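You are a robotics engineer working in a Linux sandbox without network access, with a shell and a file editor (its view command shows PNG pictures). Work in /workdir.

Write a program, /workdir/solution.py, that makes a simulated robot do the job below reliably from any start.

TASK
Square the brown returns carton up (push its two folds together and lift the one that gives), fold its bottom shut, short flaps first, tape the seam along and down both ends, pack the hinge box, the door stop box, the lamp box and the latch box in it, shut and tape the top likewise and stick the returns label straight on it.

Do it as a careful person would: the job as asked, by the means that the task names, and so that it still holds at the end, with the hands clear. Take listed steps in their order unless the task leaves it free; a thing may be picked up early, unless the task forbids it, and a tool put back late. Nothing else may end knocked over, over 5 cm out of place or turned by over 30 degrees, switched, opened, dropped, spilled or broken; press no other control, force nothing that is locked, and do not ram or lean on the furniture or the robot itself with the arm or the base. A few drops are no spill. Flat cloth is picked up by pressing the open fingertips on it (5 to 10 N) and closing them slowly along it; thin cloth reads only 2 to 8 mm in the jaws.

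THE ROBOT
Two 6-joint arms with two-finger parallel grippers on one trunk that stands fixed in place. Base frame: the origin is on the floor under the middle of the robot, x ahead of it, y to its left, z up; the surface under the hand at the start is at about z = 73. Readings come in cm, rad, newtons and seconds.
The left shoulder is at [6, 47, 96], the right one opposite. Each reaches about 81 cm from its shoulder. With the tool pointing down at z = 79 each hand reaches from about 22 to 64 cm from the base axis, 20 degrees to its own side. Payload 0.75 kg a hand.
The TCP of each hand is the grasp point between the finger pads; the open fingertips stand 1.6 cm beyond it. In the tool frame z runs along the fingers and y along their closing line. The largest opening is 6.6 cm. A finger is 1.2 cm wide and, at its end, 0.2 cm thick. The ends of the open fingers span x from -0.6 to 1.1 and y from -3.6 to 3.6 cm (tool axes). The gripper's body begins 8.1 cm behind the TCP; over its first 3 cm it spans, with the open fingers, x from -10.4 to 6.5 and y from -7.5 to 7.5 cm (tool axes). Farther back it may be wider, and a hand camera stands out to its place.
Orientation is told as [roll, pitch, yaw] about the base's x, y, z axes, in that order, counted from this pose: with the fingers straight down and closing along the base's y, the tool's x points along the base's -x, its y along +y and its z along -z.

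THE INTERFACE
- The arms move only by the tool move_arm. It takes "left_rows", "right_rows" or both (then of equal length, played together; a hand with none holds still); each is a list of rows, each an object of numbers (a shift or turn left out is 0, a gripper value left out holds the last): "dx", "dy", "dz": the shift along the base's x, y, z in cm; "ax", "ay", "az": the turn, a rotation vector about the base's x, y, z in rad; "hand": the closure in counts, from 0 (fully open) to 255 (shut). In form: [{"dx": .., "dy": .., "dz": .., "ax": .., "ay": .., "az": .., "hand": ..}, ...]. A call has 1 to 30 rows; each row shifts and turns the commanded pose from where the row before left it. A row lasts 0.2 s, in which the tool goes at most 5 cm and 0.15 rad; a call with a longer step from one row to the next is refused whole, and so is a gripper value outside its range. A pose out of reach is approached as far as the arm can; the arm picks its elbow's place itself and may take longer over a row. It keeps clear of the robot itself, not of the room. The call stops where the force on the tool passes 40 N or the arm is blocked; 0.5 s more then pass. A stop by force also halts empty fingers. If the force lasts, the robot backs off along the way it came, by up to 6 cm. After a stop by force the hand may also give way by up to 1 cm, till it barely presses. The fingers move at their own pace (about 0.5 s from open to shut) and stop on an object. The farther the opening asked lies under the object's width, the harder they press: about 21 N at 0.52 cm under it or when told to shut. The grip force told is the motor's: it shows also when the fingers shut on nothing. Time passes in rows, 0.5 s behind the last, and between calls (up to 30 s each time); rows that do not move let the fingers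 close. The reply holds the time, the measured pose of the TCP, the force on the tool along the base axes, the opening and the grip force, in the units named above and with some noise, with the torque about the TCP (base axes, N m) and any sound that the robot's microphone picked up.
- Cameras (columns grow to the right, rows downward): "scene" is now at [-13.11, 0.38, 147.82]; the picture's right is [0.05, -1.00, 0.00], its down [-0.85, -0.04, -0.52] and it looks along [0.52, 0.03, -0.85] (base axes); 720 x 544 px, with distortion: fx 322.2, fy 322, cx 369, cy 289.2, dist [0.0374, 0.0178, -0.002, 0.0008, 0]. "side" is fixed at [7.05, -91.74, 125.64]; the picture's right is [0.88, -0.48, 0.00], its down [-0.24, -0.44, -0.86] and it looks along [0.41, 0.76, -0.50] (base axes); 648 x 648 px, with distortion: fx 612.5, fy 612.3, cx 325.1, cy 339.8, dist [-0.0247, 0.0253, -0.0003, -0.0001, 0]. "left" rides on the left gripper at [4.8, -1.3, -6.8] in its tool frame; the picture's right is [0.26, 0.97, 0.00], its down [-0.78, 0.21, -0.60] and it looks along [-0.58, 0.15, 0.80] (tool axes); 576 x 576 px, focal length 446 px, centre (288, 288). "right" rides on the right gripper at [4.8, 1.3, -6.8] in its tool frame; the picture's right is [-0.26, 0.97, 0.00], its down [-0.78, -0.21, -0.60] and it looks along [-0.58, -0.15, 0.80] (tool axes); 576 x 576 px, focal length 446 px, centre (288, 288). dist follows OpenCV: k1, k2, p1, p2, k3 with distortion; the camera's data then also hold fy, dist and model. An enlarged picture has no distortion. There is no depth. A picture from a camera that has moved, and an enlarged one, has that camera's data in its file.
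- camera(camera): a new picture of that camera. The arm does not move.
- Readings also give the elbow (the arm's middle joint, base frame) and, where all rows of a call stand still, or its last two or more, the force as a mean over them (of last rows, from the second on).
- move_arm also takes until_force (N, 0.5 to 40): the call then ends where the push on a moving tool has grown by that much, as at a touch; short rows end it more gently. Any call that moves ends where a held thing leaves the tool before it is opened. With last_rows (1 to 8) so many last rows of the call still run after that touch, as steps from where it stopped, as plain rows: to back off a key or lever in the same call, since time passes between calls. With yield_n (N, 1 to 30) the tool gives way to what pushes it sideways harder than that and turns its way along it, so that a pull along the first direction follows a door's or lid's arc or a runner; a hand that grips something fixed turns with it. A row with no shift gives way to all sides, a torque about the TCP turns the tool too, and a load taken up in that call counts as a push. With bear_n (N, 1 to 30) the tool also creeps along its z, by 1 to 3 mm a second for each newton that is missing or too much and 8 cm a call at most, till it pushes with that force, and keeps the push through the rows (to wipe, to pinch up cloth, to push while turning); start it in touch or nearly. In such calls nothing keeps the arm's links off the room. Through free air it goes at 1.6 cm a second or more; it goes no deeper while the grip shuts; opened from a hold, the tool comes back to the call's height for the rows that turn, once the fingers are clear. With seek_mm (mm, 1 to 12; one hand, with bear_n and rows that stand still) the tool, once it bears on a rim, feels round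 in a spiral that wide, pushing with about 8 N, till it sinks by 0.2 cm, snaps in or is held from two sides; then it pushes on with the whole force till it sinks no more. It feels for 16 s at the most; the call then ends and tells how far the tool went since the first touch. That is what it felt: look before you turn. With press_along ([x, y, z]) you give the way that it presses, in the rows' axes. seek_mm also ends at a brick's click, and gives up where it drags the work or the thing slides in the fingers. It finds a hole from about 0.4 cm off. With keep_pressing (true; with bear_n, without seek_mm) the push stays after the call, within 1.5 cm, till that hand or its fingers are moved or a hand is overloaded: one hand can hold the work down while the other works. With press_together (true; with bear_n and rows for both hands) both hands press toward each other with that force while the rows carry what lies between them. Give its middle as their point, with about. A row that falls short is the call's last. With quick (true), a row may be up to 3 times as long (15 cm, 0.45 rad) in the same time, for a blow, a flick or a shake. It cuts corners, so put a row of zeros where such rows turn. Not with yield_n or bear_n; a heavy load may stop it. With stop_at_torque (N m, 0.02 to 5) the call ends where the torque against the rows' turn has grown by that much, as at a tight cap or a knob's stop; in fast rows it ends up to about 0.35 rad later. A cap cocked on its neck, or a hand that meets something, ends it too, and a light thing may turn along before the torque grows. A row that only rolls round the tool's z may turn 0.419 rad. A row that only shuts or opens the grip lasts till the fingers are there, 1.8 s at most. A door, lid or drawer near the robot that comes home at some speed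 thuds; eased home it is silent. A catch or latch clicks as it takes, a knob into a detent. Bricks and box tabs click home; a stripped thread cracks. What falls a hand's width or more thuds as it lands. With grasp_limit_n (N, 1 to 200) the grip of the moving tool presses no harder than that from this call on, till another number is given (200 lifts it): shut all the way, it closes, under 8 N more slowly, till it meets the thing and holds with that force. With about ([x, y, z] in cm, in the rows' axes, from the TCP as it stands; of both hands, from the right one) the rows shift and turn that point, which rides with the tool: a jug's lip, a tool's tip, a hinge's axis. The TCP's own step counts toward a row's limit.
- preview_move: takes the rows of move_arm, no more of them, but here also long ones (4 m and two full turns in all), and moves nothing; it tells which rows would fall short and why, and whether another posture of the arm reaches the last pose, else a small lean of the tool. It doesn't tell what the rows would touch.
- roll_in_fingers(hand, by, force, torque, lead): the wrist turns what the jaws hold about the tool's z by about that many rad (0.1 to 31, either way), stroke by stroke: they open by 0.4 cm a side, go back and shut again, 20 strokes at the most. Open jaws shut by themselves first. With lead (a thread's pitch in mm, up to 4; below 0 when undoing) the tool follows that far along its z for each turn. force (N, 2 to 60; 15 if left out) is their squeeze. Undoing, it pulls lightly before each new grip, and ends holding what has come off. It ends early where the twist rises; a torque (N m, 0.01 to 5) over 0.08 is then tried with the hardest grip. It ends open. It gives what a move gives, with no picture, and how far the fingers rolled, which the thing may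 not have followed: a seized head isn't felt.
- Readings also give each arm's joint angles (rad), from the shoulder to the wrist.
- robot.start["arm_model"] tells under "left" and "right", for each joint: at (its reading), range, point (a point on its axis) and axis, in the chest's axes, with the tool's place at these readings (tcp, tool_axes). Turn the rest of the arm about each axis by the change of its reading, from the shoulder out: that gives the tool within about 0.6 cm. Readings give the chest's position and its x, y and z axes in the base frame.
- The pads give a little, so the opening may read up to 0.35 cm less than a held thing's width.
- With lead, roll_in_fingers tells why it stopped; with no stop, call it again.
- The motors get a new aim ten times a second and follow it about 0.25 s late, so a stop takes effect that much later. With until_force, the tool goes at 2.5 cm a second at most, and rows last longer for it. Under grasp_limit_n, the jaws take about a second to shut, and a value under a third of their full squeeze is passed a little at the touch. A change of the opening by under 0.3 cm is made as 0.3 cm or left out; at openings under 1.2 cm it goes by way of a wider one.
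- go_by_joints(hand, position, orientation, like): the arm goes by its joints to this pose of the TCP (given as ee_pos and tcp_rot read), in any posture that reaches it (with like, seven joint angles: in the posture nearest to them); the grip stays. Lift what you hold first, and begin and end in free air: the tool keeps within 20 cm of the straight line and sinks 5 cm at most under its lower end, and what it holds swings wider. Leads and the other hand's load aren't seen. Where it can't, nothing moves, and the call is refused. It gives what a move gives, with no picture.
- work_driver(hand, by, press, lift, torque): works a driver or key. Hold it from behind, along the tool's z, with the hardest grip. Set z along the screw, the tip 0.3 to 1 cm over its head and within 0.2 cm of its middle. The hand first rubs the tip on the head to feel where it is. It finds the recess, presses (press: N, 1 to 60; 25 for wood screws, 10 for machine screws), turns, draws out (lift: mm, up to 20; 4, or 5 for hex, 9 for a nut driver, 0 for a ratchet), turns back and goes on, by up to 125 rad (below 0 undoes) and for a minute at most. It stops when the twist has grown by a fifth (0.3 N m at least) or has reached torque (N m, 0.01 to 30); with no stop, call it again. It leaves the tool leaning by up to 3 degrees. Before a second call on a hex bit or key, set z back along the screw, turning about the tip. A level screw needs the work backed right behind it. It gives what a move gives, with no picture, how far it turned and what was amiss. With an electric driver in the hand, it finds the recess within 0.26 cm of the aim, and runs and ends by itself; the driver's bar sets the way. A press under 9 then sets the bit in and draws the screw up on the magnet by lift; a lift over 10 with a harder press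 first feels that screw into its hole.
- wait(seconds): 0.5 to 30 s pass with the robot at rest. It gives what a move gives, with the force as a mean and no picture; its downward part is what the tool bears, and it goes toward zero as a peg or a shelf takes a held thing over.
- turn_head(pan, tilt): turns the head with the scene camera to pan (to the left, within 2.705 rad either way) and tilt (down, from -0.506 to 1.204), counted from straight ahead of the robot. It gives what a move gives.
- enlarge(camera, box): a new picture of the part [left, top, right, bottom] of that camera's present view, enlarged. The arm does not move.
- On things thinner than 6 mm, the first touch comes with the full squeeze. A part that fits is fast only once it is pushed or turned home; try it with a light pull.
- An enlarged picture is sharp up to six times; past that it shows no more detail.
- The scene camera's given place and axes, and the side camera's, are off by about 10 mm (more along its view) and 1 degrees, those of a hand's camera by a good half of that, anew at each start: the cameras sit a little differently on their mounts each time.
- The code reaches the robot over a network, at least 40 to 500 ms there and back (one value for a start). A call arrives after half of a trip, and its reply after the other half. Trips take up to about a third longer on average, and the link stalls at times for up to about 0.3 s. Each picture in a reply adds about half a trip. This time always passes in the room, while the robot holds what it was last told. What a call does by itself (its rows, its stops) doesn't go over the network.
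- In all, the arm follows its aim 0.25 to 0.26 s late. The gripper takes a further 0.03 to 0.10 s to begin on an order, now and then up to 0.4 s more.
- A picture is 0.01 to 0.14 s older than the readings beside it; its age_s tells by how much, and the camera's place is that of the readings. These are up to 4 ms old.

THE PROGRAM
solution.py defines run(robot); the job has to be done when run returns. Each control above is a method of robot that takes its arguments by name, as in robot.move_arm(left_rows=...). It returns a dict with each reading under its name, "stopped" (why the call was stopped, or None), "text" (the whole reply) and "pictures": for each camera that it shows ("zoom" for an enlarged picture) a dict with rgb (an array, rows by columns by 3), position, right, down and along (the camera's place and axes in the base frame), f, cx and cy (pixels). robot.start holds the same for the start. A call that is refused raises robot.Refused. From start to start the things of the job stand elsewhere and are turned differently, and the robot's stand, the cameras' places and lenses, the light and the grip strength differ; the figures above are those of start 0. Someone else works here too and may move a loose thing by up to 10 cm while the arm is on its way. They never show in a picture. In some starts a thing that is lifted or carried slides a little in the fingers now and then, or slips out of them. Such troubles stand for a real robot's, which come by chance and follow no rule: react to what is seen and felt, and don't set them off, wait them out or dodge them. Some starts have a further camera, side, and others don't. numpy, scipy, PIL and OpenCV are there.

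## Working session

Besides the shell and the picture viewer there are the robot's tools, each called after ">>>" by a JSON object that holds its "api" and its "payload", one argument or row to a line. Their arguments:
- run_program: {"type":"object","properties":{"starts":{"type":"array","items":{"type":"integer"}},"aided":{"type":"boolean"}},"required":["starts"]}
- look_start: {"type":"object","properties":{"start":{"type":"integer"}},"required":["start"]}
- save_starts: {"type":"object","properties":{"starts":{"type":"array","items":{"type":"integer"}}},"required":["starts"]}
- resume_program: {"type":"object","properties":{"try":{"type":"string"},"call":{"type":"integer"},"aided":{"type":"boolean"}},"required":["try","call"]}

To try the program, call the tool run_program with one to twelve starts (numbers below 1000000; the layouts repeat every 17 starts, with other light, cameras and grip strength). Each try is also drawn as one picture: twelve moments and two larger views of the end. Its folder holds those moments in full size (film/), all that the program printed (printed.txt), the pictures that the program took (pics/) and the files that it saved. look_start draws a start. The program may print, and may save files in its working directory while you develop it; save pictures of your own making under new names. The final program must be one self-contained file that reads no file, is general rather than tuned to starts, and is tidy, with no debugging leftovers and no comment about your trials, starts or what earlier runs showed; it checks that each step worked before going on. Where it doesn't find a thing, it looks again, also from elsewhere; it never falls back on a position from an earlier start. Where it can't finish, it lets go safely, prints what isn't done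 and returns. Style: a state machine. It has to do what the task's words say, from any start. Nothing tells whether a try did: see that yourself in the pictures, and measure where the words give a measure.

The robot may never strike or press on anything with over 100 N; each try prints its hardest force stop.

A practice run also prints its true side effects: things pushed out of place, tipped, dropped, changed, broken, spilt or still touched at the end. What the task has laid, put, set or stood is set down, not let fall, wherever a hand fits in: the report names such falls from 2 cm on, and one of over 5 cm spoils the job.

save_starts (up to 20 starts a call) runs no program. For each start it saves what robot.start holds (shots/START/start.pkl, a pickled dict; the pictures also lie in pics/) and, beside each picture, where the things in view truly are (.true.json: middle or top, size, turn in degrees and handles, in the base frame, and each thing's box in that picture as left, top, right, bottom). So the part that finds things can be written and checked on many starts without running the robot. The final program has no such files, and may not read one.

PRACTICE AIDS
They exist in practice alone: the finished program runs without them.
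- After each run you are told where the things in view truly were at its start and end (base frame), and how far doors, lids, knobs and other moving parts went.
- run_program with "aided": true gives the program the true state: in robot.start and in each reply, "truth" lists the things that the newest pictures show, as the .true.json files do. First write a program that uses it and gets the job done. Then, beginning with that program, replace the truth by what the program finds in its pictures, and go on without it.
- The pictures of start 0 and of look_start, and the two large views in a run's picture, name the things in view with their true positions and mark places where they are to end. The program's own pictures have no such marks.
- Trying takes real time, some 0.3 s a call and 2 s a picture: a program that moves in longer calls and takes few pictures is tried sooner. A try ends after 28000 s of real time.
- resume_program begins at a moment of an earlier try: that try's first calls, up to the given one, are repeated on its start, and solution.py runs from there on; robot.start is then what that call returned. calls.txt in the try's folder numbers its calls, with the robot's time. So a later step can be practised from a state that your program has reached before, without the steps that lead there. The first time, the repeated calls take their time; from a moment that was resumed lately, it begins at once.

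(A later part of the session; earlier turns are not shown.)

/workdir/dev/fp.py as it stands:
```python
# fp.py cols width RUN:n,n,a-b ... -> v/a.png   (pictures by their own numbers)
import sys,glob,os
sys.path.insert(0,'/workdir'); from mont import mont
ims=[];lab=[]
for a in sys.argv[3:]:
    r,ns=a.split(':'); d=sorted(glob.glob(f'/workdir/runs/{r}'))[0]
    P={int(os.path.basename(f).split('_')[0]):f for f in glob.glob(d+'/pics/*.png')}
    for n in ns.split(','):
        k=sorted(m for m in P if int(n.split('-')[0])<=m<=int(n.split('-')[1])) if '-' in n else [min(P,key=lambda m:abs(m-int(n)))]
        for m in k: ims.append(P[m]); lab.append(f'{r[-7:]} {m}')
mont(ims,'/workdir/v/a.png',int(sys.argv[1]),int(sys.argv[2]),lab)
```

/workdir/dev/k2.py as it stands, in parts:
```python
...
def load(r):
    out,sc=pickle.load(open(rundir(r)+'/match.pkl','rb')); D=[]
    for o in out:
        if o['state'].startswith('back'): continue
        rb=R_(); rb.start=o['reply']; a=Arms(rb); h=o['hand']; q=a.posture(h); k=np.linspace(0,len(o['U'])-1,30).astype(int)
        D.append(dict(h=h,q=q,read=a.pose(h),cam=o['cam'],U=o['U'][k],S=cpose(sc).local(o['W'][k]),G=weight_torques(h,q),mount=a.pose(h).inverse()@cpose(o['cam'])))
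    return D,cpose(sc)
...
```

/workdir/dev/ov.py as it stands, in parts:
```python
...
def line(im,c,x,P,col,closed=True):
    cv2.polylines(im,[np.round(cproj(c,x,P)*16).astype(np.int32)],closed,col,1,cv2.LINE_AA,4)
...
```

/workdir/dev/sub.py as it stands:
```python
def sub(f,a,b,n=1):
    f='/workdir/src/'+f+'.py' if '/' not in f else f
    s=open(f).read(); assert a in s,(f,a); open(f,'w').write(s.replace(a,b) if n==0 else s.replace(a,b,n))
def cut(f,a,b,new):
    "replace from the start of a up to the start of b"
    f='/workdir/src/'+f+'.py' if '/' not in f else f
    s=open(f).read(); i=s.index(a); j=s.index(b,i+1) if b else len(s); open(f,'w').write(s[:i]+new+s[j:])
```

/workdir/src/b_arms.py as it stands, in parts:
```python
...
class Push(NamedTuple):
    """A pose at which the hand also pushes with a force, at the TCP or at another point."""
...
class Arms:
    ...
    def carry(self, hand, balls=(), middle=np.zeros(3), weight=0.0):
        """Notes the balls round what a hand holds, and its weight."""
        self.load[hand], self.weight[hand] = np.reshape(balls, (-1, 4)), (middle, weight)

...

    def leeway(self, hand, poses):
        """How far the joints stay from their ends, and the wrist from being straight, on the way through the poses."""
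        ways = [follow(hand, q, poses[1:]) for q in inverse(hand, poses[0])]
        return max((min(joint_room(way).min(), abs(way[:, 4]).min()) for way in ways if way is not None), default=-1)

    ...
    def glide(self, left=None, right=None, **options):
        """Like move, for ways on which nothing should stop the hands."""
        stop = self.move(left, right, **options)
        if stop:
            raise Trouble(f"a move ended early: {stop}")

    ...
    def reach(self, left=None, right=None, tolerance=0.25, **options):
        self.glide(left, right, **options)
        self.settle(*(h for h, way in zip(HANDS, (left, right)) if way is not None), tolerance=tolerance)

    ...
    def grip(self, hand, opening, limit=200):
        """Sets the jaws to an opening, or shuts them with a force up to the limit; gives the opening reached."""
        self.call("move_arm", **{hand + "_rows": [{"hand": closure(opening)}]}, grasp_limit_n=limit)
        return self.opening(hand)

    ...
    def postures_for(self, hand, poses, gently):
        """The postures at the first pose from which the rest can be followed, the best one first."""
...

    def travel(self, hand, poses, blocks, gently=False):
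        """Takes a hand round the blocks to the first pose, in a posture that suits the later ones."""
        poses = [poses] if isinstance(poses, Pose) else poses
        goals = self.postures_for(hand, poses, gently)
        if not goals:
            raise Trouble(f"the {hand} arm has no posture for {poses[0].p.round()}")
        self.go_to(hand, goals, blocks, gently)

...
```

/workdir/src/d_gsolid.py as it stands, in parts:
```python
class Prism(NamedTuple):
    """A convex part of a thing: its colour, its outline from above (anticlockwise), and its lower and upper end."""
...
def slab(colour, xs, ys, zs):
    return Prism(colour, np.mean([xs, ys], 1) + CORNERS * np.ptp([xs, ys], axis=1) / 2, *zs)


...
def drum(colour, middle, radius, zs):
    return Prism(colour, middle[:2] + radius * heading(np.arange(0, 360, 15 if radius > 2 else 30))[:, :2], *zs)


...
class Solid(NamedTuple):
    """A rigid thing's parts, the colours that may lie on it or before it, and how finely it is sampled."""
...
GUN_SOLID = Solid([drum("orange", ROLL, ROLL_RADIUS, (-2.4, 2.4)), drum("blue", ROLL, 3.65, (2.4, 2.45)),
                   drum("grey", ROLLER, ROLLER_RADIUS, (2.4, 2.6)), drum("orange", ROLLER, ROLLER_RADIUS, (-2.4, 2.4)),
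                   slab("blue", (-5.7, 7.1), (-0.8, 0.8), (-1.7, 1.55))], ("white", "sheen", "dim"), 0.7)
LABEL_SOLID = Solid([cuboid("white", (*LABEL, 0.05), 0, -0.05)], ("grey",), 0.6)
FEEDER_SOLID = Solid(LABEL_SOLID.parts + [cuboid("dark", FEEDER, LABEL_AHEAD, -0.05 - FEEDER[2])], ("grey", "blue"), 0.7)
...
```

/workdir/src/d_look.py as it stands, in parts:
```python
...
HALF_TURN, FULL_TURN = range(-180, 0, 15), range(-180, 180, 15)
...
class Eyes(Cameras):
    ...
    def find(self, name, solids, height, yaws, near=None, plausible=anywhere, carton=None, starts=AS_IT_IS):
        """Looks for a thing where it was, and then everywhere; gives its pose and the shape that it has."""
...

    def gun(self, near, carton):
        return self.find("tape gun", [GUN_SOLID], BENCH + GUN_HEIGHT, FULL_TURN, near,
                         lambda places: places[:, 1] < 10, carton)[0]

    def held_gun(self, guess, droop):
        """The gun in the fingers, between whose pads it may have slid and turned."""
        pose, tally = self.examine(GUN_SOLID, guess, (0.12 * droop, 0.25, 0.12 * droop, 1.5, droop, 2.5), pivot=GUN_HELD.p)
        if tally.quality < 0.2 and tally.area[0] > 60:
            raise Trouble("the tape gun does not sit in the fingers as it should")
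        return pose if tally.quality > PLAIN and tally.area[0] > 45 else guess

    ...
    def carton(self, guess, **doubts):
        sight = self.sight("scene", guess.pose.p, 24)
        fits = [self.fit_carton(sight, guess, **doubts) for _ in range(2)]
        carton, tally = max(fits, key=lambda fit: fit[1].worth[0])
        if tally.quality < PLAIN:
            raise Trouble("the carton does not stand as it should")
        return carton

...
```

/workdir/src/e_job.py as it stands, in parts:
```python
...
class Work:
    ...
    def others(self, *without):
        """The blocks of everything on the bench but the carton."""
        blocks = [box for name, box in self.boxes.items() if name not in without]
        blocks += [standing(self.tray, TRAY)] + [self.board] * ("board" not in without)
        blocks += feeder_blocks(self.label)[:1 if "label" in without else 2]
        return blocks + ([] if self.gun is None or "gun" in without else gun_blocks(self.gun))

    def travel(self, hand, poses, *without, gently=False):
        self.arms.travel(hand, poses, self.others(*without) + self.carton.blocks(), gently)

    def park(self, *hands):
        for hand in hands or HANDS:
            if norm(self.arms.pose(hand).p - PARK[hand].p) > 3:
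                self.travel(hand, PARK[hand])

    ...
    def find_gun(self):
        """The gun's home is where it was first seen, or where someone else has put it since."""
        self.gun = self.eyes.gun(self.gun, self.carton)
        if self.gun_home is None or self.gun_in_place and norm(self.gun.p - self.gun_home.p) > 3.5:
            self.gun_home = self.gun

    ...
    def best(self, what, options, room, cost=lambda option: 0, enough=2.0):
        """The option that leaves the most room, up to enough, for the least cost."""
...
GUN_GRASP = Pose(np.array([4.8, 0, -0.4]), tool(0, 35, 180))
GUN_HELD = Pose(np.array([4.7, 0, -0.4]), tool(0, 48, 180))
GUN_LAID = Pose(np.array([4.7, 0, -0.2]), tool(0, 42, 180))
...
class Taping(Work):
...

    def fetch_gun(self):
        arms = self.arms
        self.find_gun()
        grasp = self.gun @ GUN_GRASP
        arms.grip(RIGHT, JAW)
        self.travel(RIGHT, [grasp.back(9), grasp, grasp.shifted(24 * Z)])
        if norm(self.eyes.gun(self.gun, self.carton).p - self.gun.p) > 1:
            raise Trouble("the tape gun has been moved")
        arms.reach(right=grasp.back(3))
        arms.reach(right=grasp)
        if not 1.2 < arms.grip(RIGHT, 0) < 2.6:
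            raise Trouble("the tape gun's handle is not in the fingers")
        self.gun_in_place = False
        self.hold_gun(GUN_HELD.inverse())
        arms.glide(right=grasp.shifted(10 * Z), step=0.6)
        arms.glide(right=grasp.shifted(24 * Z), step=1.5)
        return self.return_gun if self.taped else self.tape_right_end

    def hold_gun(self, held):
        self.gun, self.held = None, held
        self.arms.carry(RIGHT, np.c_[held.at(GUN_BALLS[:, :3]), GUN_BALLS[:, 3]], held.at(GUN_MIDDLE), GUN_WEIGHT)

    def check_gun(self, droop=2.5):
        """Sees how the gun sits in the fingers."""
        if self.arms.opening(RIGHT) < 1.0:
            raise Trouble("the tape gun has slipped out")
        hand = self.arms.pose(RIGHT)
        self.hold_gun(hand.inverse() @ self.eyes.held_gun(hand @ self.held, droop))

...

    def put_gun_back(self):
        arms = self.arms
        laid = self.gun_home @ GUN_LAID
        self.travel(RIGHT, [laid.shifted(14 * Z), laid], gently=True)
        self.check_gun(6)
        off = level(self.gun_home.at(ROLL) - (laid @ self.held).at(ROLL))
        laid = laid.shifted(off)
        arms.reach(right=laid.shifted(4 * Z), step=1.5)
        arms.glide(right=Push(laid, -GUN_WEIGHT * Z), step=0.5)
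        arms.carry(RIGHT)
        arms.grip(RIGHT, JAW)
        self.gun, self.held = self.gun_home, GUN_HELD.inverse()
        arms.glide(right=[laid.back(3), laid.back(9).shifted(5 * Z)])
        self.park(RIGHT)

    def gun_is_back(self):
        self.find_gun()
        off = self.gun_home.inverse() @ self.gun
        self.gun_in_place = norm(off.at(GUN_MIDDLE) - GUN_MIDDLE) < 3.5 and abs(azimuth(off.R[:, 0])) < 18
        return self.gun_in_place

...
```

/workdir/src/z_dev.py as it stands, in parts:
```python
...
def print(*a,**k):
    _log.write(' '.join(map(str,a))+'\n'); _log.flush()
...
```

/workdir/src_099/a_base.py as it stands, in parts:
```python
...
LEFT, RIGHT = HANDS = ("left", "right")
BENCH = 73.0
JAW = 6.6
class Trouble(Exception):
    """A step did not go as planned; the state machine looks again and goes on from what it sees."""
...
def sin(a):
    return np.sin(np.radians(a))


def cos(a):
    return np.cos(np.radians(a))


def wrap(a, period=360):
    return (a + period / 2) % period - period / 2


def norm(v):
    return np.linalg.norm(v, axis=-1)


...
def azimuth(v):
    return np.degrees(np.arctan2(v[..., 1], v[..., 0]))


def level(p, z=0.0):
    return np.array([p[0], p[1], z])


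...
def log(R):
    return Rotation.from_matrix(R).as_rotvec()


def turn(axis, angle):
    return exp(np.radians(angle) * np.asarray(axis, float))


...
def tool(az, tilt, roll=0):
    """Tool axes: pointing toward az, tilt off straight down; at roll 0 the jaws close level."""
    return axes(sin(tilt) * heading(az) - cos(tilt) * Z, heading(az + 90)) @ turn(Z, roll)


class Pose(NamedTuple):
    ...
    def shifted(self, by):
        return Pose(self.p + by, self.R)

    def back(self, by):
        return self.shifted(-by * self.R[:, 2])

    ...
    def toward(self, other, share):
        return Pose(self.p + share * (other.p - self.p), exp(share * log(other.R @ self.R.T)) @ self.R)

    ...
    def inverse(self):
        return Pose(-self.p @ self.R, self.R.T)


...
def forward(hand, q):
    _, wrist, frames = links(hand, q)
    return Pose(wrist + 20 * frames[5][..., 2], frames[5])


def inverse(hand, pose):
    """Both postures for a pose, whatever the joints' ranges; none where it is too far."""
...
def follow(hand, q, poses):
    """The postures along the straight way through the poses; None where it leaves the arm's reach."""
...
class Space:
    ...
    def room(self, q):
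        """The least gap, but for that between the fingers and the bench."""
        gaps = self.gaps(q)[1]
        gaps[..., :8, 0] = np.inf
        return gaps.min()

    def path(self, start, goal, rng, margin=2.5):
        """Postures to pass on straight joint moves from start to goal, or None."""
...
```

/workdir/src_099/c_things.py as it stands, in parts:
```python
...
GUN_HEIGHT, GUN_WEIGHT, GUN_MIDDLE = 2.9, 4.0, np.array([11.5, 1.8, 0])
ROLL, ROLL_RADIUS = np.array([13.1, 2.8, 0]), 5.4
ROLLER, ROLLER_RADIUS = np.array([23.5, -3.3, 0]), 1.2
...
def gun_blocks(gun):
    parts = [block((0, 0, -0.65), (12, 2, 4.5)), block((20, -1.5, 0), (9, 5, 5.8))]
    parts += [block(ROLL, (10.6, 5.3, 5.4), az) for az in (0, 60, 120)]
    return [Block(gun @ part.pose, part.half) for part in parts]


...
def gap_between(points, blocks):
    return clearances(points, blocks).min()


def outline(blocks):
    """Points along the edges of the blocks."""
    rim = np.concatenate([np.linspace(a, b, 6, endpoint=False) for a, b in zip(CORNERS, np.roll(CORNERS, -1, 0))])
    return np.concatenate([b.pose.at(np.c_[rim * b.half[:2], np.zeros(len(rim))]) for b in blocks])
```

```bash
cd /workdir && sed -n 1,75p src/c_views.py; sed -n 95,112p src/a_base.py; sed -n 108,142p src/d_gsolid.py; sed -n 1,30p src/d_fit.py | grep -n "class Sight" ; grep -n "class Sight" -A32 src/*.py | cut -d- -f3- | head -50
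```

```text
# ---------------------------------------------------------------- the cameras

HEAD = (-0.2, 0.9)
PARK = {LEFT: Pose(np.array([27, 50, 101.0]), tool(0, 10)), RIGHT: Pose(np.array([27, -54, 101.0]), tool(0, 10))}
SURVEY_POSTURES = {
    LEFT: ((0.9, 0.5, 1.3, -0.1, 1.2, -0.6), (1.3, 0.4, 1.9, -1.4, 0.8, -0.8), (0.8, 0.8, 0.8, 0, 1.5, 0.9),
           (1.0, 0.2, 1.7, 0, 1.2, 0.9), (0.4, -0.1, 2.1, 0.8, 0.8, 1.4), (0.8, -0.2, 2.4, 2.3, -0.6, 0.7)),
    RIGHT: ((1.0, 0.5, 1.0, -0.1, 1.5, -1.0), (0.7, 0.6, 1.0, 0.1, 1.2, -2.4), (1.4, 0.1, 2.2, -0.9, 1.5, -1.0),
            (0.9, 0.7, 0.7, 0.2, 1.7, 1.1), (1.2, -0.2, 2.6, 1.3, -0.4, 1.2), (0.5, -0.1, 2.3, 0.9, 0.7, 0.5))}
UNSEEN = [block((45, 0, 78), (60, 160, 10)), block((68, -20, 90), (14, 70, 40))]


def nudge(x):
    return Pose(x[:3], exp(x[3:6]))


class View(NamedTuple):
    """A picture without distortion; the pose's axes are its right, its down and its line of sight."""
    rgb: np.ndarray
    pose: Pose
    f: float
    centre: np.ndarray

    def pixels(self, points):
        local = self.pose.local(points)
        return local[..., :2] / np.maximum(local[..., 2:], 0.1) * self.f + self.centre

    def on_level(self, pixels, z):
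        """Where the rays through the pixels meet a height."""
        pixels = np.asarray(pixels, float)
        rays = np.concatenate([(pixels - self.centre) / self.f, np.ones_like(pixels[..., :1])], -1) @ self.pose.R.T
        return self.pose.p + rays * (z - self.pose.p[2]) / np.minimum(rays[..., 2:], -1e-3)

    def shows(self, pixels, margin=0):
        return ((pixels >= margin) & (pixels < np.array(self.rgb.shape[1::-1]) - 1 - margin)).all(-1)


def hues(rgb):
    """Red against green, green against blue, and brightness, all in logarithms, which shadows hardly change."""
    r, g, b = cv2.split(np.log(np.float32(rgb) + 3))
    return np.stack([r - g, g - b, (r + g + b) / 3], -1)


def blur(image, sigma):
    return cv2.GaussianBlur(np.float32(image), (0, 0), sigma)


def sample(image, pixels):
    if not np.size(pixels):
        return np.zeros(np.shape(pixels)[:-1] + image.shape[2:], np.float32)
    return cv2.remap(image, np.float32(pixels), None, cv2.INTER_LINEAR)


def bench_tint(views):
    """The hues of the bench's well-lit wood, as a camera renders them."""
    grid, seen = np.moveaxis(np.mgrid[30:75, -55:55, BENCH:BENCH + 1][..., 0], 0, -1), []
    for view in views:
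        pixels = view.pixels(grid)
        seen.append(sample(hues(blur(view.rgb, 2)), pixels)[view.shows(pixels)])
    seen = np.concatenate(seen)
    wood = seen[(seen[:, 0] > 0.04) & (seen[:, 0] < 0.3) & (seen[:, 1] > 0.12)]
    if len(wood) < 100:
        raise Trouble("the bench is not in view")
    return np.median(wood[wood[:, 2] >= np.median(wood[:, 2])], 0)


def grain_marks(view):
    """Marks in the bench's grain, found in the picture as if it were seen from above: pixels and descriptors."""
    corners = view.on_level((CORNERS + 1) / 2 * view.rgb.shape[1::-1], BENCH)[:, :2]
    low, high = np.clip([corners.min(0), corners.max(0)], (20, -70), (85, 70))
    grid = np.moveaxis(np.mgrid[low[0]:high[0] + 1:0.1, low[1]:high[1] + 1:0.1, BENCH:BENCH + 1][..., 0], 0, -1)
    pixels = view.pixels(grid).astype(np.float32)
    light = cv2.remap(np.log(view.rgb.mean(-1, dtype=np.float32) + 8), pixels, None, cv2.INTER_LINEAR,
        return self.shifted(-by * self.R[:, 2])

    def turned(self, axis, angle, about):
        R = turn(axis, angle)
        return Pose(about + R @ (self.p - about), R @ self.R)

    def toward(self, other, share):
        return Pose(self.p + share * (other.p - self.p), exp(share * log(other.R @ self.R.T)) @ self.R)

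    def __matmul__(self, other):
        return Pose(self.at(other.p), self.R @ other.R)

    def inverse(self):
        return Pose(-self.p @ self.R, self.R.T)


def placing(local, point, R):
    """The pose with axes R whose local point lies at the given one."""
                   for colour, points in spots.items()).T * spacing ** 2

    def tally(self, looks, places, turns, sigma):
        (points, steps, spots), into = looks, np.swapaxes(turns, -1, -2)
        return Tally(*self.cover(spots, places, turns, self.spacing, sigma),
                     *self.support(places[:, None] + points @ into, steps @ into, 1, sigma),
                     sum(map(len, spots.values())) * self.spacing ** 2)

    def search(self, height, yaws, plausible, count=3):
        """The best few poses, well apart, of the thing anywhere on the bench in the picture."""
        spacing, rated = 2 * self.spacing, []
        places = np.moveaxis(np.mgrid[20:75:spacing, -85:75:spacing, height:height + 1], 0, -1).reshape(-1, 3)
        places = places[self.view.shows(self.view.pixels(places)) & plausible(places)]
        for yaw in yaws if len(places) else ():
            spots = self.looks(Pose(places.mean(0), turn(Z, yaw)), spacing)[2]
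            votes = self.cover(spots, places, turn(Z, yaw), spacing, COARSE)[0]
            rated += [(votes[i], places[i], yaw) for i in np.argsort(-votes)[:8]]
        poses = []
        for _, place, yaw in sorted(rated, key=lambda r: -r[0]):
            if all(norm(place - p) > 3 or abs(wrap(yaw - a)) > 35 for p, a in poses):
                poses.append((place, yaw))
        return [Pose(place, turn(Z, yaw)) for place, yaw in poses[:count]]

    def refine(self, guess, doubts, pivot=np.zeros(3)):
        """The pose that fits best, shifted along and turned about the guess's axes, and its tally."""
        def poses(x):
            turns = guess.R @ exp(np.radians(x[:, 3:]))
            return guess.at(pivot + x[:, :3]) - turns @ pivot, turns

        best, doubts = np.zeros(6), np.array(doubts, float)
        for sigma, spread in zip(SIGMAS, (doubts, [0.4] * 3 + [2] * 3, [0.12] * 3 + [0.6] * 3)):
            pose = Pose(*(a[0] for a in poses(best[None])))
            looks = self.looks(pose, self.spacing)
            best = self.climb(lambda x, sigma: self.tally(looks, *poses(x), sigma).worth - 2 * unlikeliness(x, doubts),
                              best, np.minimum(doubts, spread), [sigma] * 7, 100)
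17:class Sight:
src/d_fit.py:17:class Sight:
    """A picture's colours, counted from those of the bench, and where the robot is in the way."""

    def __init__(self, view, tint, card, balls, carton=None):
        small = cv2.resize(view.rgb, None, fx=0.5, fy=0.5, interpolation=cv2.INTER_AREA)
        self.view = view = View(small, view.pose, view.f / 2, (view.centre - 0.5) / 2)
        red, warm, light = cv2.split(hues(blur(small, 0.8)) - tint)
        blue, lime = ramp(-warm, 0.33, 0.43), ramp(warm - 2 * red, 0.35, 0.6)
        grey = np.maximum(ramp(-warm, 0.1, 0.18) * ramp(-red, -0.1, 0) * (1 - blue), ramp(-light, 1.5, 1.8))
        self.shades = {
            "blue": blue, "green": lime * (red < -0.12), "yellow": lime * (red > -0.12), "grey": grey,
            "red": ramp(red - warm, 0.3, 0.55), "shadow": ramp(-light, 0.7, 1),
            "white": grey * ramp(light, -0.15, 0.15), "dark": grey * ramp(-light, 0, 0.2),
            "orange": ramp(red + 0.11 * np.minimum(light, -0.3), card + 0.02, card + 0.07) * (light > -1.4) * (warm > 0),
            "brown": ramp(red + 0.05 * np.clip(light + 0.4, 0, 0.5) - min(card, 0.125), -0.06, -0.02),
            "dim": ramp(-light, 1.25, 1.4), "sheen": ramp(red - warm / 3, 0.05, 0.08) * ramp(light, -0.2, -0.1)}
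        self.vivid = sum(self.shades[colour] for colour in BOX_COLOURS.values()) > 0.5
        self.hues, self.dim = np.dstack([red, warm, light]), light < -2.2
        screen = np.zeros(small.shape[:2], np.uint8)
        for centre, radius in zip(*balls):
            depth = view.pose.local(centre)[2]
            if depth > 5:
                cv2.circle(screen, view.pixels(centre).astype(int), int(view.f * (1.2 * radius + 1) / depth), 1, -1)
        if view.pose.local(LEDGE)[:, 2].min() > 5:
            cv2.fillConvexPoly(screen, view.pixels(LEDGE).astype(np.int32), 1)
        metal = (red < -0.065) | (warm < -0.1) | (red < 0.04) & (light < -0.9)
        self.hidden = widen((screen > 0) & metal & ~self.vivid, 2)
        if carton is not None and view.pose.local(outline(carton.blocks()))[:, 2].min() > 3:
            cv2.fillConvexPoly(screen, cv2.convexHull(view.pixels(outline(carton.blocks())).astype(np.int32)), 2)
            self.hidden |= (screen == 2) & (self.shades["orange"] < 0.5) & ~self.vivid & ~metal

    def edges(self, where):
        """How clear an edge each pixel lies on, as a vector at twice the angle of its normal."""
```

```bash
cd /workdir && python3 - <<'EOF'
import cv2,json,numpy as np
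d='runs/113_start38/pics/'
out=[]
for n in ('519','525'):
    im=cv2.imread(d+n+'_zoom.png'); c=json.load(open(d+n+'_zoom.json'))
    u=np.array([np.cos(np.radians(54)),np.sin(np.radians(54)),0]); v=np.array([-u[1],u[0],0])
    o=np.array([32.3,-61.5,78.4])-9.35*u+1.8*v
    xs,ys=np.meshgrid(np.arange(-8,28,0.05),np.arange(8,-10,-0.05))
    P=o+xs[...,None]*u+ys[...,None]*v-np.array(c['position'])
    z=P@c['along']; U=c['f']*(P@c['right'])/z+c['cx']; V=c['f']*(P@c['down'])/z+c['cy']
    w=cv2.remap(im,U.astype('f4'),V.astype('f4'),cv2.INTER_CUBIC)
    for x in range(-8,28,4): cv2.line(w,((x+8)*20,0),((x+8)*20,359),(0,255,0),1); cv2.putText(w,str(x),((x+8)*20+2,12),0,.4,(0,0,255))
    for y in range(-8,9,4): cv2.line(w,(0,(8-y)*20),(719,(8-y)*20),(0,255,0),1); cv2.putText(w,str(y),(2,(8-y)*20-2),0,.4,(0,0,255))
    out.append(w)
cv2.imwrite('v/a.png',np.vstack(out))
EOF
```

```text
(no output)
```

View /workdir/v/a.png

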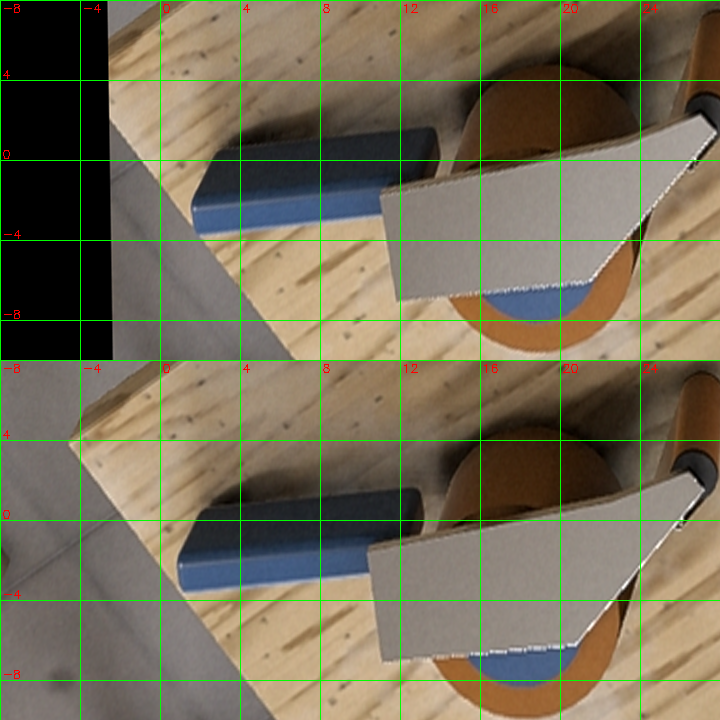

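```bash
cd /workdir && python3 - <<'EOF'
import cv2,json,numpy as np,glob,os
d='runs/113_start38/pics/'
for n in ('073','074','075','077','078','079','080','082','519'):
    f=glob.glob(d+n+'*.json')[0]; c=json.load(open(f)); im=cv2.imread(f[:-4]+'png'); print(n,os.path.basename(f),im.shape,c['f'],c['cx'],c['cy'],c['position'],c['along'])
EOF
python3 dev/fp.py 4 320 113_start38:074,075,077,078,079,080,082,445
```

```text
073 073_zoom.json (546, 720, 3) 975.5 29.6 306.0 [-11.71, -1.84, 148.0] [0.609, -0.123, -0.7836]
074 074_zoom.json (546, 720, 3) 924.7 363.4 253.1 [-11.71, -1.84, 148.0] [0.609, -0.123, -0.7836]
075 075_zoom.json (546, 720, 3) 880.0 694.5 199.5 [-11.71, -1.84, 148.0] [0.609, -0.123, -0.7836]
077 077_zoom.json (546, 720, 3) 980.8 288.5 261.8 [-11.71, -1.84, 148.0] [0.609, -0.123, -0.7836]
078 078_zoom.json (546, 720, 3) 1004.5 285.0 258.2 [-11.71, -1.84, 148.0] [0.609, -0.123, -0.7836]
079 079_zoom.json (546, 720, 3) 1123.6 273.8 262.1 [-11.71, -1.84, 148.0] [0.609, -0.123, -0.7836]
080 080_zoom.json (546, 720, 3) 1421.1 -244.4 364.5 [-11.71, -1.84, 148.0] [0.609, -0.123, -0.7836]
082 082_zoom.json (546, 720, 3) 3233.3 1199.6 -348.0 [-11.71, -1.84, 148.0] [0.609, -0.123, -0.7836]
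519 519_zoom.json (546, 720, 3) 975.5 29.6 306.0 [-11.71, -1.84, 148.0] [0.609, -0.123, -0.7836]
```

View /workdir/v/a.png

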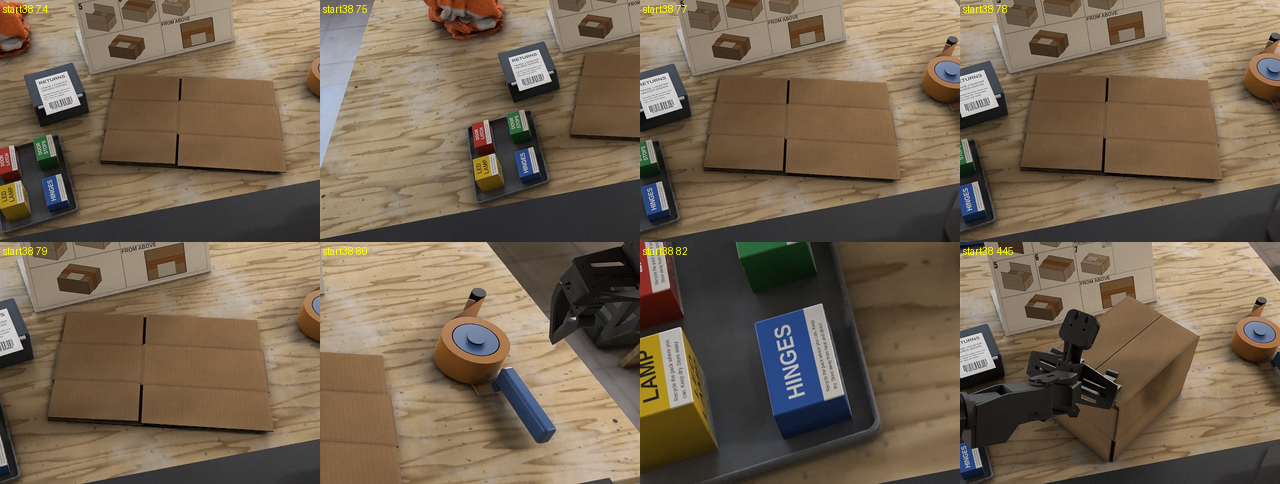

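```bash
cd /workdir && rm -rf src_113 && cp -r src src_113 && cat > /tmp/t3.py <<'EOF'
exec(open('/workdir/dev/sub.py').read())
sub('d_gsolid','''LABEL_SOLID = Solid''','''OVER = Pose(np.zeros(3), turn(X, 180))
GUN_PLATE = Prism("grey", np.array([(6.2, -5.2), (16.2, -5), (24, 2.6), (23, 3.7), (6.2, 0.6)]), 2.6, 2.9)
GUN_OVER_SOLID = Solid([GUN_PLATE, drum("orange", OVER.at(ROLL), ROLL_RADIUS, (-2.4, 2.4)),
                        drum("blue", OVER.at(ROLL), 3.65, (2.4, 2.45)),
                        drum("orange", OVER.at(ROLLER), ROLLER_RADIUS, (-2.4, 2.4)),
                        slab("blue", (-5.7, 7.1), (-0.8, 0.8), (-1.55, 1.7))], ("sheen", "dim"), 0.7)
LABEL_SOLID = Solid''')
cut('d_look','''    def gun(self, near, carton):''','''    def held_gun(''','''    def gun(self, near, carton):
        """The gun on the bench; one that has fallen may lie on its other side."""
        solids = [GUN_SOLID] if near is None else [GUN_SOLID, GUN_OVER_SOLID]
        if near is not None and near.R[2, 2] < 0:
            solids, near = solids[::-1], near @ OVER
        pose, solid = self.find("tape gun", solids, BENCH + GUN_HEIGHT, FULL_TURN, near,
                                lambda places: places[:, 1] < 10, carton)
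        return pose if solid is GUN_SOLID else pose @ OVER

''')
sub('b_arms','''    def leeway(self, hand, poses):
        """How far the joints stay from their ends, and the wrist from being straight, on the way through the poses."""
        ways = [follow(hand, q, poses[1:]) for q in inverse(hand, poses[0])]
''','''    def leeway(self, hand, poses, bent=False):
        """How far the joints stay from their ends, and the wrist from being straight, on the way through the poses.

        With bent, only the posture counts in which the wrist is bent forward.
        """
        ways = [follow(hand, q, poses[1:]) for q in inverse(hand, poses[0]) if q[4] > 0 or not bent]
''')
sub('b_arms','''    def travel(self, hand, poses, blocks, gently=False):
        """Takes a hand round the blocks to the first pose, in a posture that suits the later ones."""
        poses = [poses] if isinstance(poses, Pose) else poses
        goals = self.postures_for(hand, poses, gently)
''','''    def travel(self, hand, poses, blocks, gently=False, bent=False):
        """Takes a hand round the blocks to the first pose, in a posture that suits the later ones."""
        poses = [poses] if isinstance(poses, Pose) else poses
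        goals = sorted(self.postures_for(hand, poses, gently), key=lambda q: bent and q[4] < 0)
''')
sub('e_job','''    def travel(self, hand, poses, *without, gently=False):
        self.arms.travel(hand, poses, self.others(*without) + self.carton.blocks(), gently)
''','''    def travel(self, hand, poses, *without, **how):
        self.arms.travel(hand, poses, self.others(*without) + self.carton.blocks(), **how)
''')
cut('e_job','''    def fetch_gun(self):''','''    def hold_gun(''','''    def gun_way(self, gun, hold, pivot):
        """The hand's way to a lying gun and up with it, and its leeway.

        Where the wrist would get straight or reach its end, the gun's head rises, or it turns about the pivot.
        """
        def way(skew, pitch, height):
            lying = gun.turned(Z, skew, gun.at(pivot))
            low = lying @ hold
            return [low.back(6), low] + [low.turned(lying.R[:, 1], -share * pitch, low.p).shifted(up * Z)
                                         for share, up in ((0.1, 2.5), (0.6, 7), (1, height))]

        def cost(option):
            return abs(option[0]) / 12 + option[1] / 60 + (20 - option[2]) / 25

        def leeway(option):
            return self.arms.leeway(RIGHT, way(*option), True)

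        options = itertools.product((0, 5, -5, 10, -10), (0, 12, 24), (20, 15, 11))
        option = max(options, key=lambda option: 10 * min(leeway(option), 0.3) - cost(option))
        return way(*option), leeway(option)

    def fetch_gun(self):
        arms = self.arms
        self.find_gun()
        way, leeway = self.gun_way(self.gun, GUN_GRASP, GUN_GRASP.p)
        if self.gun.R[2, 2] < 0 or leeway < 0.05 or arms.room(RIGHT, way[:2], self.carton.blocks()) < 0:
            return self.rescue_gun
        grasp = way[1]
        arms.grip(RIGHT, JAW)
        self.travel(RIGHT, way, bent=True)
        if norm(self.eyes.gun(self.gun, self.carton).p - self.gun.p) > 1:
            raise Trouble("the tape gun has been moved")
        arms.reach(right=grasp.back(3))
        arms.reach(right=grasp)
        if not 1.2 < arms.grip(RIGHT, 0) < 2.6:
            raise Trouble("the tape gun's handle is not in the fingers")
        self.gun_in_place = False
        self.hold_gun(GUN_HELD.inverse())
        arms.glide(right=way[2:-1], step=0.6, twist=0.04)
        arms.glide(right=way[-1], step=1.5, twist=0.06)
        return self.return_gun if self.taped else self.tape_right_end

    def dragging_way(self, goal, tilt, roll):
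        """The hand's way as it draws a lying gun to a goal by its handle."""
        hold = Pose(GUN_GRASP.p, tool(0, tilt, roll))
        return [self.gun.toward(goal, share) @ hold for share in np.linspace(0, 1, 5)]

    def turning_way(self, goal, tilt, roll):
        """The hand's way as it lifts a gun by its handle's end till it hangs, and lays it down on its other side."""
        def at(gun, angle, az, tilt):
            return Pose(level(gun.at((24 - 27 * cos(angle)) * X), BENCH + 2.3 + 29 * sin(angle)), tool(az, tilt, roll))

        az = azimuth(self.gun.R[:, 0])
        turned = wrap(azimuth(goal.R[:, 0]) - az - 180)
        up = [at(self.gun, angle, az, tilt + (40 - tilt) * angle / 70) for angle in (0, 25, 50, 70)]
        over = [at(self.gun, 70, az + share * turned, -15) for share in np.linspace(0, 1, 4)]
        down = [at(goal, angle, az + turned, -15) for angle in (70, 50, 25, 0)]
        return up + over + down

    def rescue_gun(self):
        """Brings a fallen gun to where it can be taken, with its roll upward."""
        arms, home, over = self.arms, self.gun_home, self.gun.R[2, 2] < 0
        way_to, blocks = self.turning_way if over else self.dragging_way, self.others("gun") + self.carton.blocks()
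        goals = [home.turned(Z, yaw, home.at(GUN_MIDDLE)).shifted(np.array([x, y, 0]))
                 for x in (-2, -5) for y in (0, -4, 4) for yaw in (0, 20, -20, 40, 60)]
        goals = [goal for goal in goals if gap_between(outline(gun_blocks(goal)), blocks) > 1.5
                 and self.arms.leeway(RIGHT, [(goal @ GUN_GRASP).back(6), goal @ GUN_GRASP], True) > 0.1]

        def poses(option):
            way = way_to(*option)
            return [way[0].shifted(7 * Z)] + way + [way[-1].shifted(7 * Z)]

        way = poses(self.best("bring the tape gun back", list(itertools.product(goals, (10, -15, 30), (0, 180))),
                              lambda option: arms.room(RIGHT, poses(option), blocks, 5),
                              lambda option: norm(option[0].p - home.p) / 10 + abs(option[1] - 10) / 50, 1.5))
        arms.grip(RIGHT, JAW)
        self.travel(RIGHT, way)
        arms.reach(right=way[1], step=1)
        if not 1.2 < arms.grip(RIGHT, 0) < 2.6:
            raise Trouble("the tape gun's handle is not in the fingers")
        self.gun_in_place = False
        arms.glide(right=way[2:-1], step=1.2, twist=0.07)
        arms.grip(RIGHT, JAW)
        arms.glide(right=way[-1])
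        self.gun = home
        self.park(RIGHT)
        return self.check_tape if self.taped and self.gun_is_back() else self.fetch_gun

''')
cut('e_job','''    def put_gun_back(self):''','''    def gun_is_back(''','''    def put_gun_back(self):
        arms = self.arms
        way = self.gun_way(self.gun_home, GUN_LAID, GUN_MIDDLE)[0]
        lying = way[1] @ GUN_LAID.inverse()
        self.travel(RIGHT, way[::-1], gently=True, bent=True)
        self.check_gun(6)
        off = level(lying.at(ROLL) - (way[1] @ self.held).at(ROLL))
        away, laid, *above = (pose.shifted(off) for pose in way)
        arms.reach(right=above[1], step=1.5)
        arms.glide(right=[above[0], Push(laid, -GUN_WEIGHT * Z)], step=0.5)
        arms.carry(RIGHT)
        arms.grip(RIGHT, JAW)
        self.gun, self.held = lying, GUN_HELD.inverse()
        arms.glide(right=away)
        self.park(RIGHT)

''')
sub('e_job','''        self.gun_in_place = norm(off.at(GUN_MIDDLE) - GUN_MIDDLE) < 3.5 and abs(azimuth(off.R[:, 0])) < 18
''','''        self.gun_in_place = norm(off.at(GUN_MIDDLE) - GUN_MIDDLE) < 3.5 and norm(log(off.R)) < np.radians(18)
''')
EOF
python3 /tmp/t3.py; python3 dev/names.py; grep -n "def tool" -A8 src/a_base.py; cat dev/off.py | head -30; grep -n "gun_home" src/*.py | cut -c1-170
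```

```text
undefined set() {'_replace'}
unused ['run']
long [] 2821
76:def tool(az, tilt, roll=0):
77-    """Tool axes: pointing toward az, tilt off straight down; at roll 0 the jaws close level."""
78-    return axes(sin(tilt) * heading(az) - cos(tilt) * Z, heading(az + 90)) @ turn(Z, roll)
79-
80-
81-class Pose(NamedTuple):
82-    p: np.ndarray
83-    R: np.ndarray
84-
# offline: load the program's modules with a stub robot
import glob,pickle,os,sys,tempfile
os.chdir(tempfile.mkdtemp())
exec(''.join(open(f).read() for f in sorted(glob.glob('/workdir/src/*.py'))))
print=builtins.print
def shots(s):
    import json
    T={}
    for f in glob.glob(f'/workdir/shots/{s}/pics/*.true.json'):
        for t in json.load(open(f))['things']: T[t['name'].replace('brown returns carton','C')]=t
    return T
class Stub:
    class Refused(Exception): pass
    def __init__(s,n=0): s.start=pickle.load(open(f'/workdir/shots/{n}/start.pkl','rb'))
def pk(path):
    L=[]
    with open(path,'rb') as f:
        while True:
            try: L.append(pickle.load(f))
            except EOFError: return L
def rundir(r): return [d for d in sorted(glob.glob('/workdir/runs/*')) if os.path.basename(d).startswith(r)][0]
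def thaw(r,state,nth=0):
    name,n,T,data=pickle.loads([x for x in pk(rundir(r)+'/states.pkl') if x[0]==state][nth][2])
    j=Job.__new__(Job); j.__dict__=_thaw(data); return j,T
src/e_job.py:17:        self.carton = self.gun = self.gun_home = self.board = self.tray = self.label = None
src/e_job.py:28:        y = max(-28 if self.stage == PACKING else -22, self.gun_home.at(ROLL)[1] + 20.5)
src/e_job.py:60:        if self.gun_home is None or self.gun_in_place and norm(self.gun.p - self.gun_home.p) > 3.5:
src/e_job.py:61:            self.gun_home = self.gun
src/e_job.py:609:        arms, home, over = self.arms, self.gun_home, self.gun.R[2, 2] < 0
src/e_job.py:776:        way = self.gun_way(self.gun_home, GUN_LAID, GUN_MIDDLE)[0]
src/e_job.py:792:        off = self.gun_home.inverse() @ self.gun
```

```bash
cd /workdir && ls src dev runs | head -100 && wc -l src/*.py && python3 dev/names.py
```

```text
dev:
cam.py
cfg.py
cfg_probe.py
cfg_roll.py
cl.sh
e1.py
e2.py
e2_pack.py
e2_turn2.py
e3.py
f1.py
fit.py
fp.py
g1.py
g2.py
geo.py
k1.py
k2.py
k3.py
k4.py
lay.py
lib0.py
mk.py
mont.py
mx.py
names.py
off.py
ov.py
p1.py
p2.py
p3.py
p4.py
p5.py
peek.py
pics.py
roll.py
sub.py
t1.py
t2.py
t3.py
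t4.py
t5.py
tc.py
v1.py
v2.py
v3.py
v4.py
v5.py
v6.py
w1.py
w2.py
w3.py
w4.py
w5.py
w6.py
w7.py
w8.py
w9.py
x1.py
x10.py
x11.py
x12.py
x13.py
x2.py
x3.py
x4.py
x5.py
x6.py
x7.py
x8.py
x9.py

runs:
002_start0
003_start0
004_start0
005_start0
006_start0
007_start0
008_start0
009_start0
010_start0
011_start0
012_start0
013_start0
014_start0
015_start15
016_start14
016_start15
017_start14
018_start14
019_start14
020_start14
021_start14
022_start14
023_start14
024_start14
025_start14
026_start14
   336 src/a_base.py
   314 src/b_arms.py
   160 src/c_things.py
   195 src/c_views.py
   172 src/d_fit.py
   149 src/d_gsolid.py
   200 src/d_look.py
   811 src/e_job.py
   352 src/f_job.py
   131 src/g_main.py
   149 src/z_dev.py
  2969 total
undefined set() {'_replace'}
unused ['run']
long [] 2821
```

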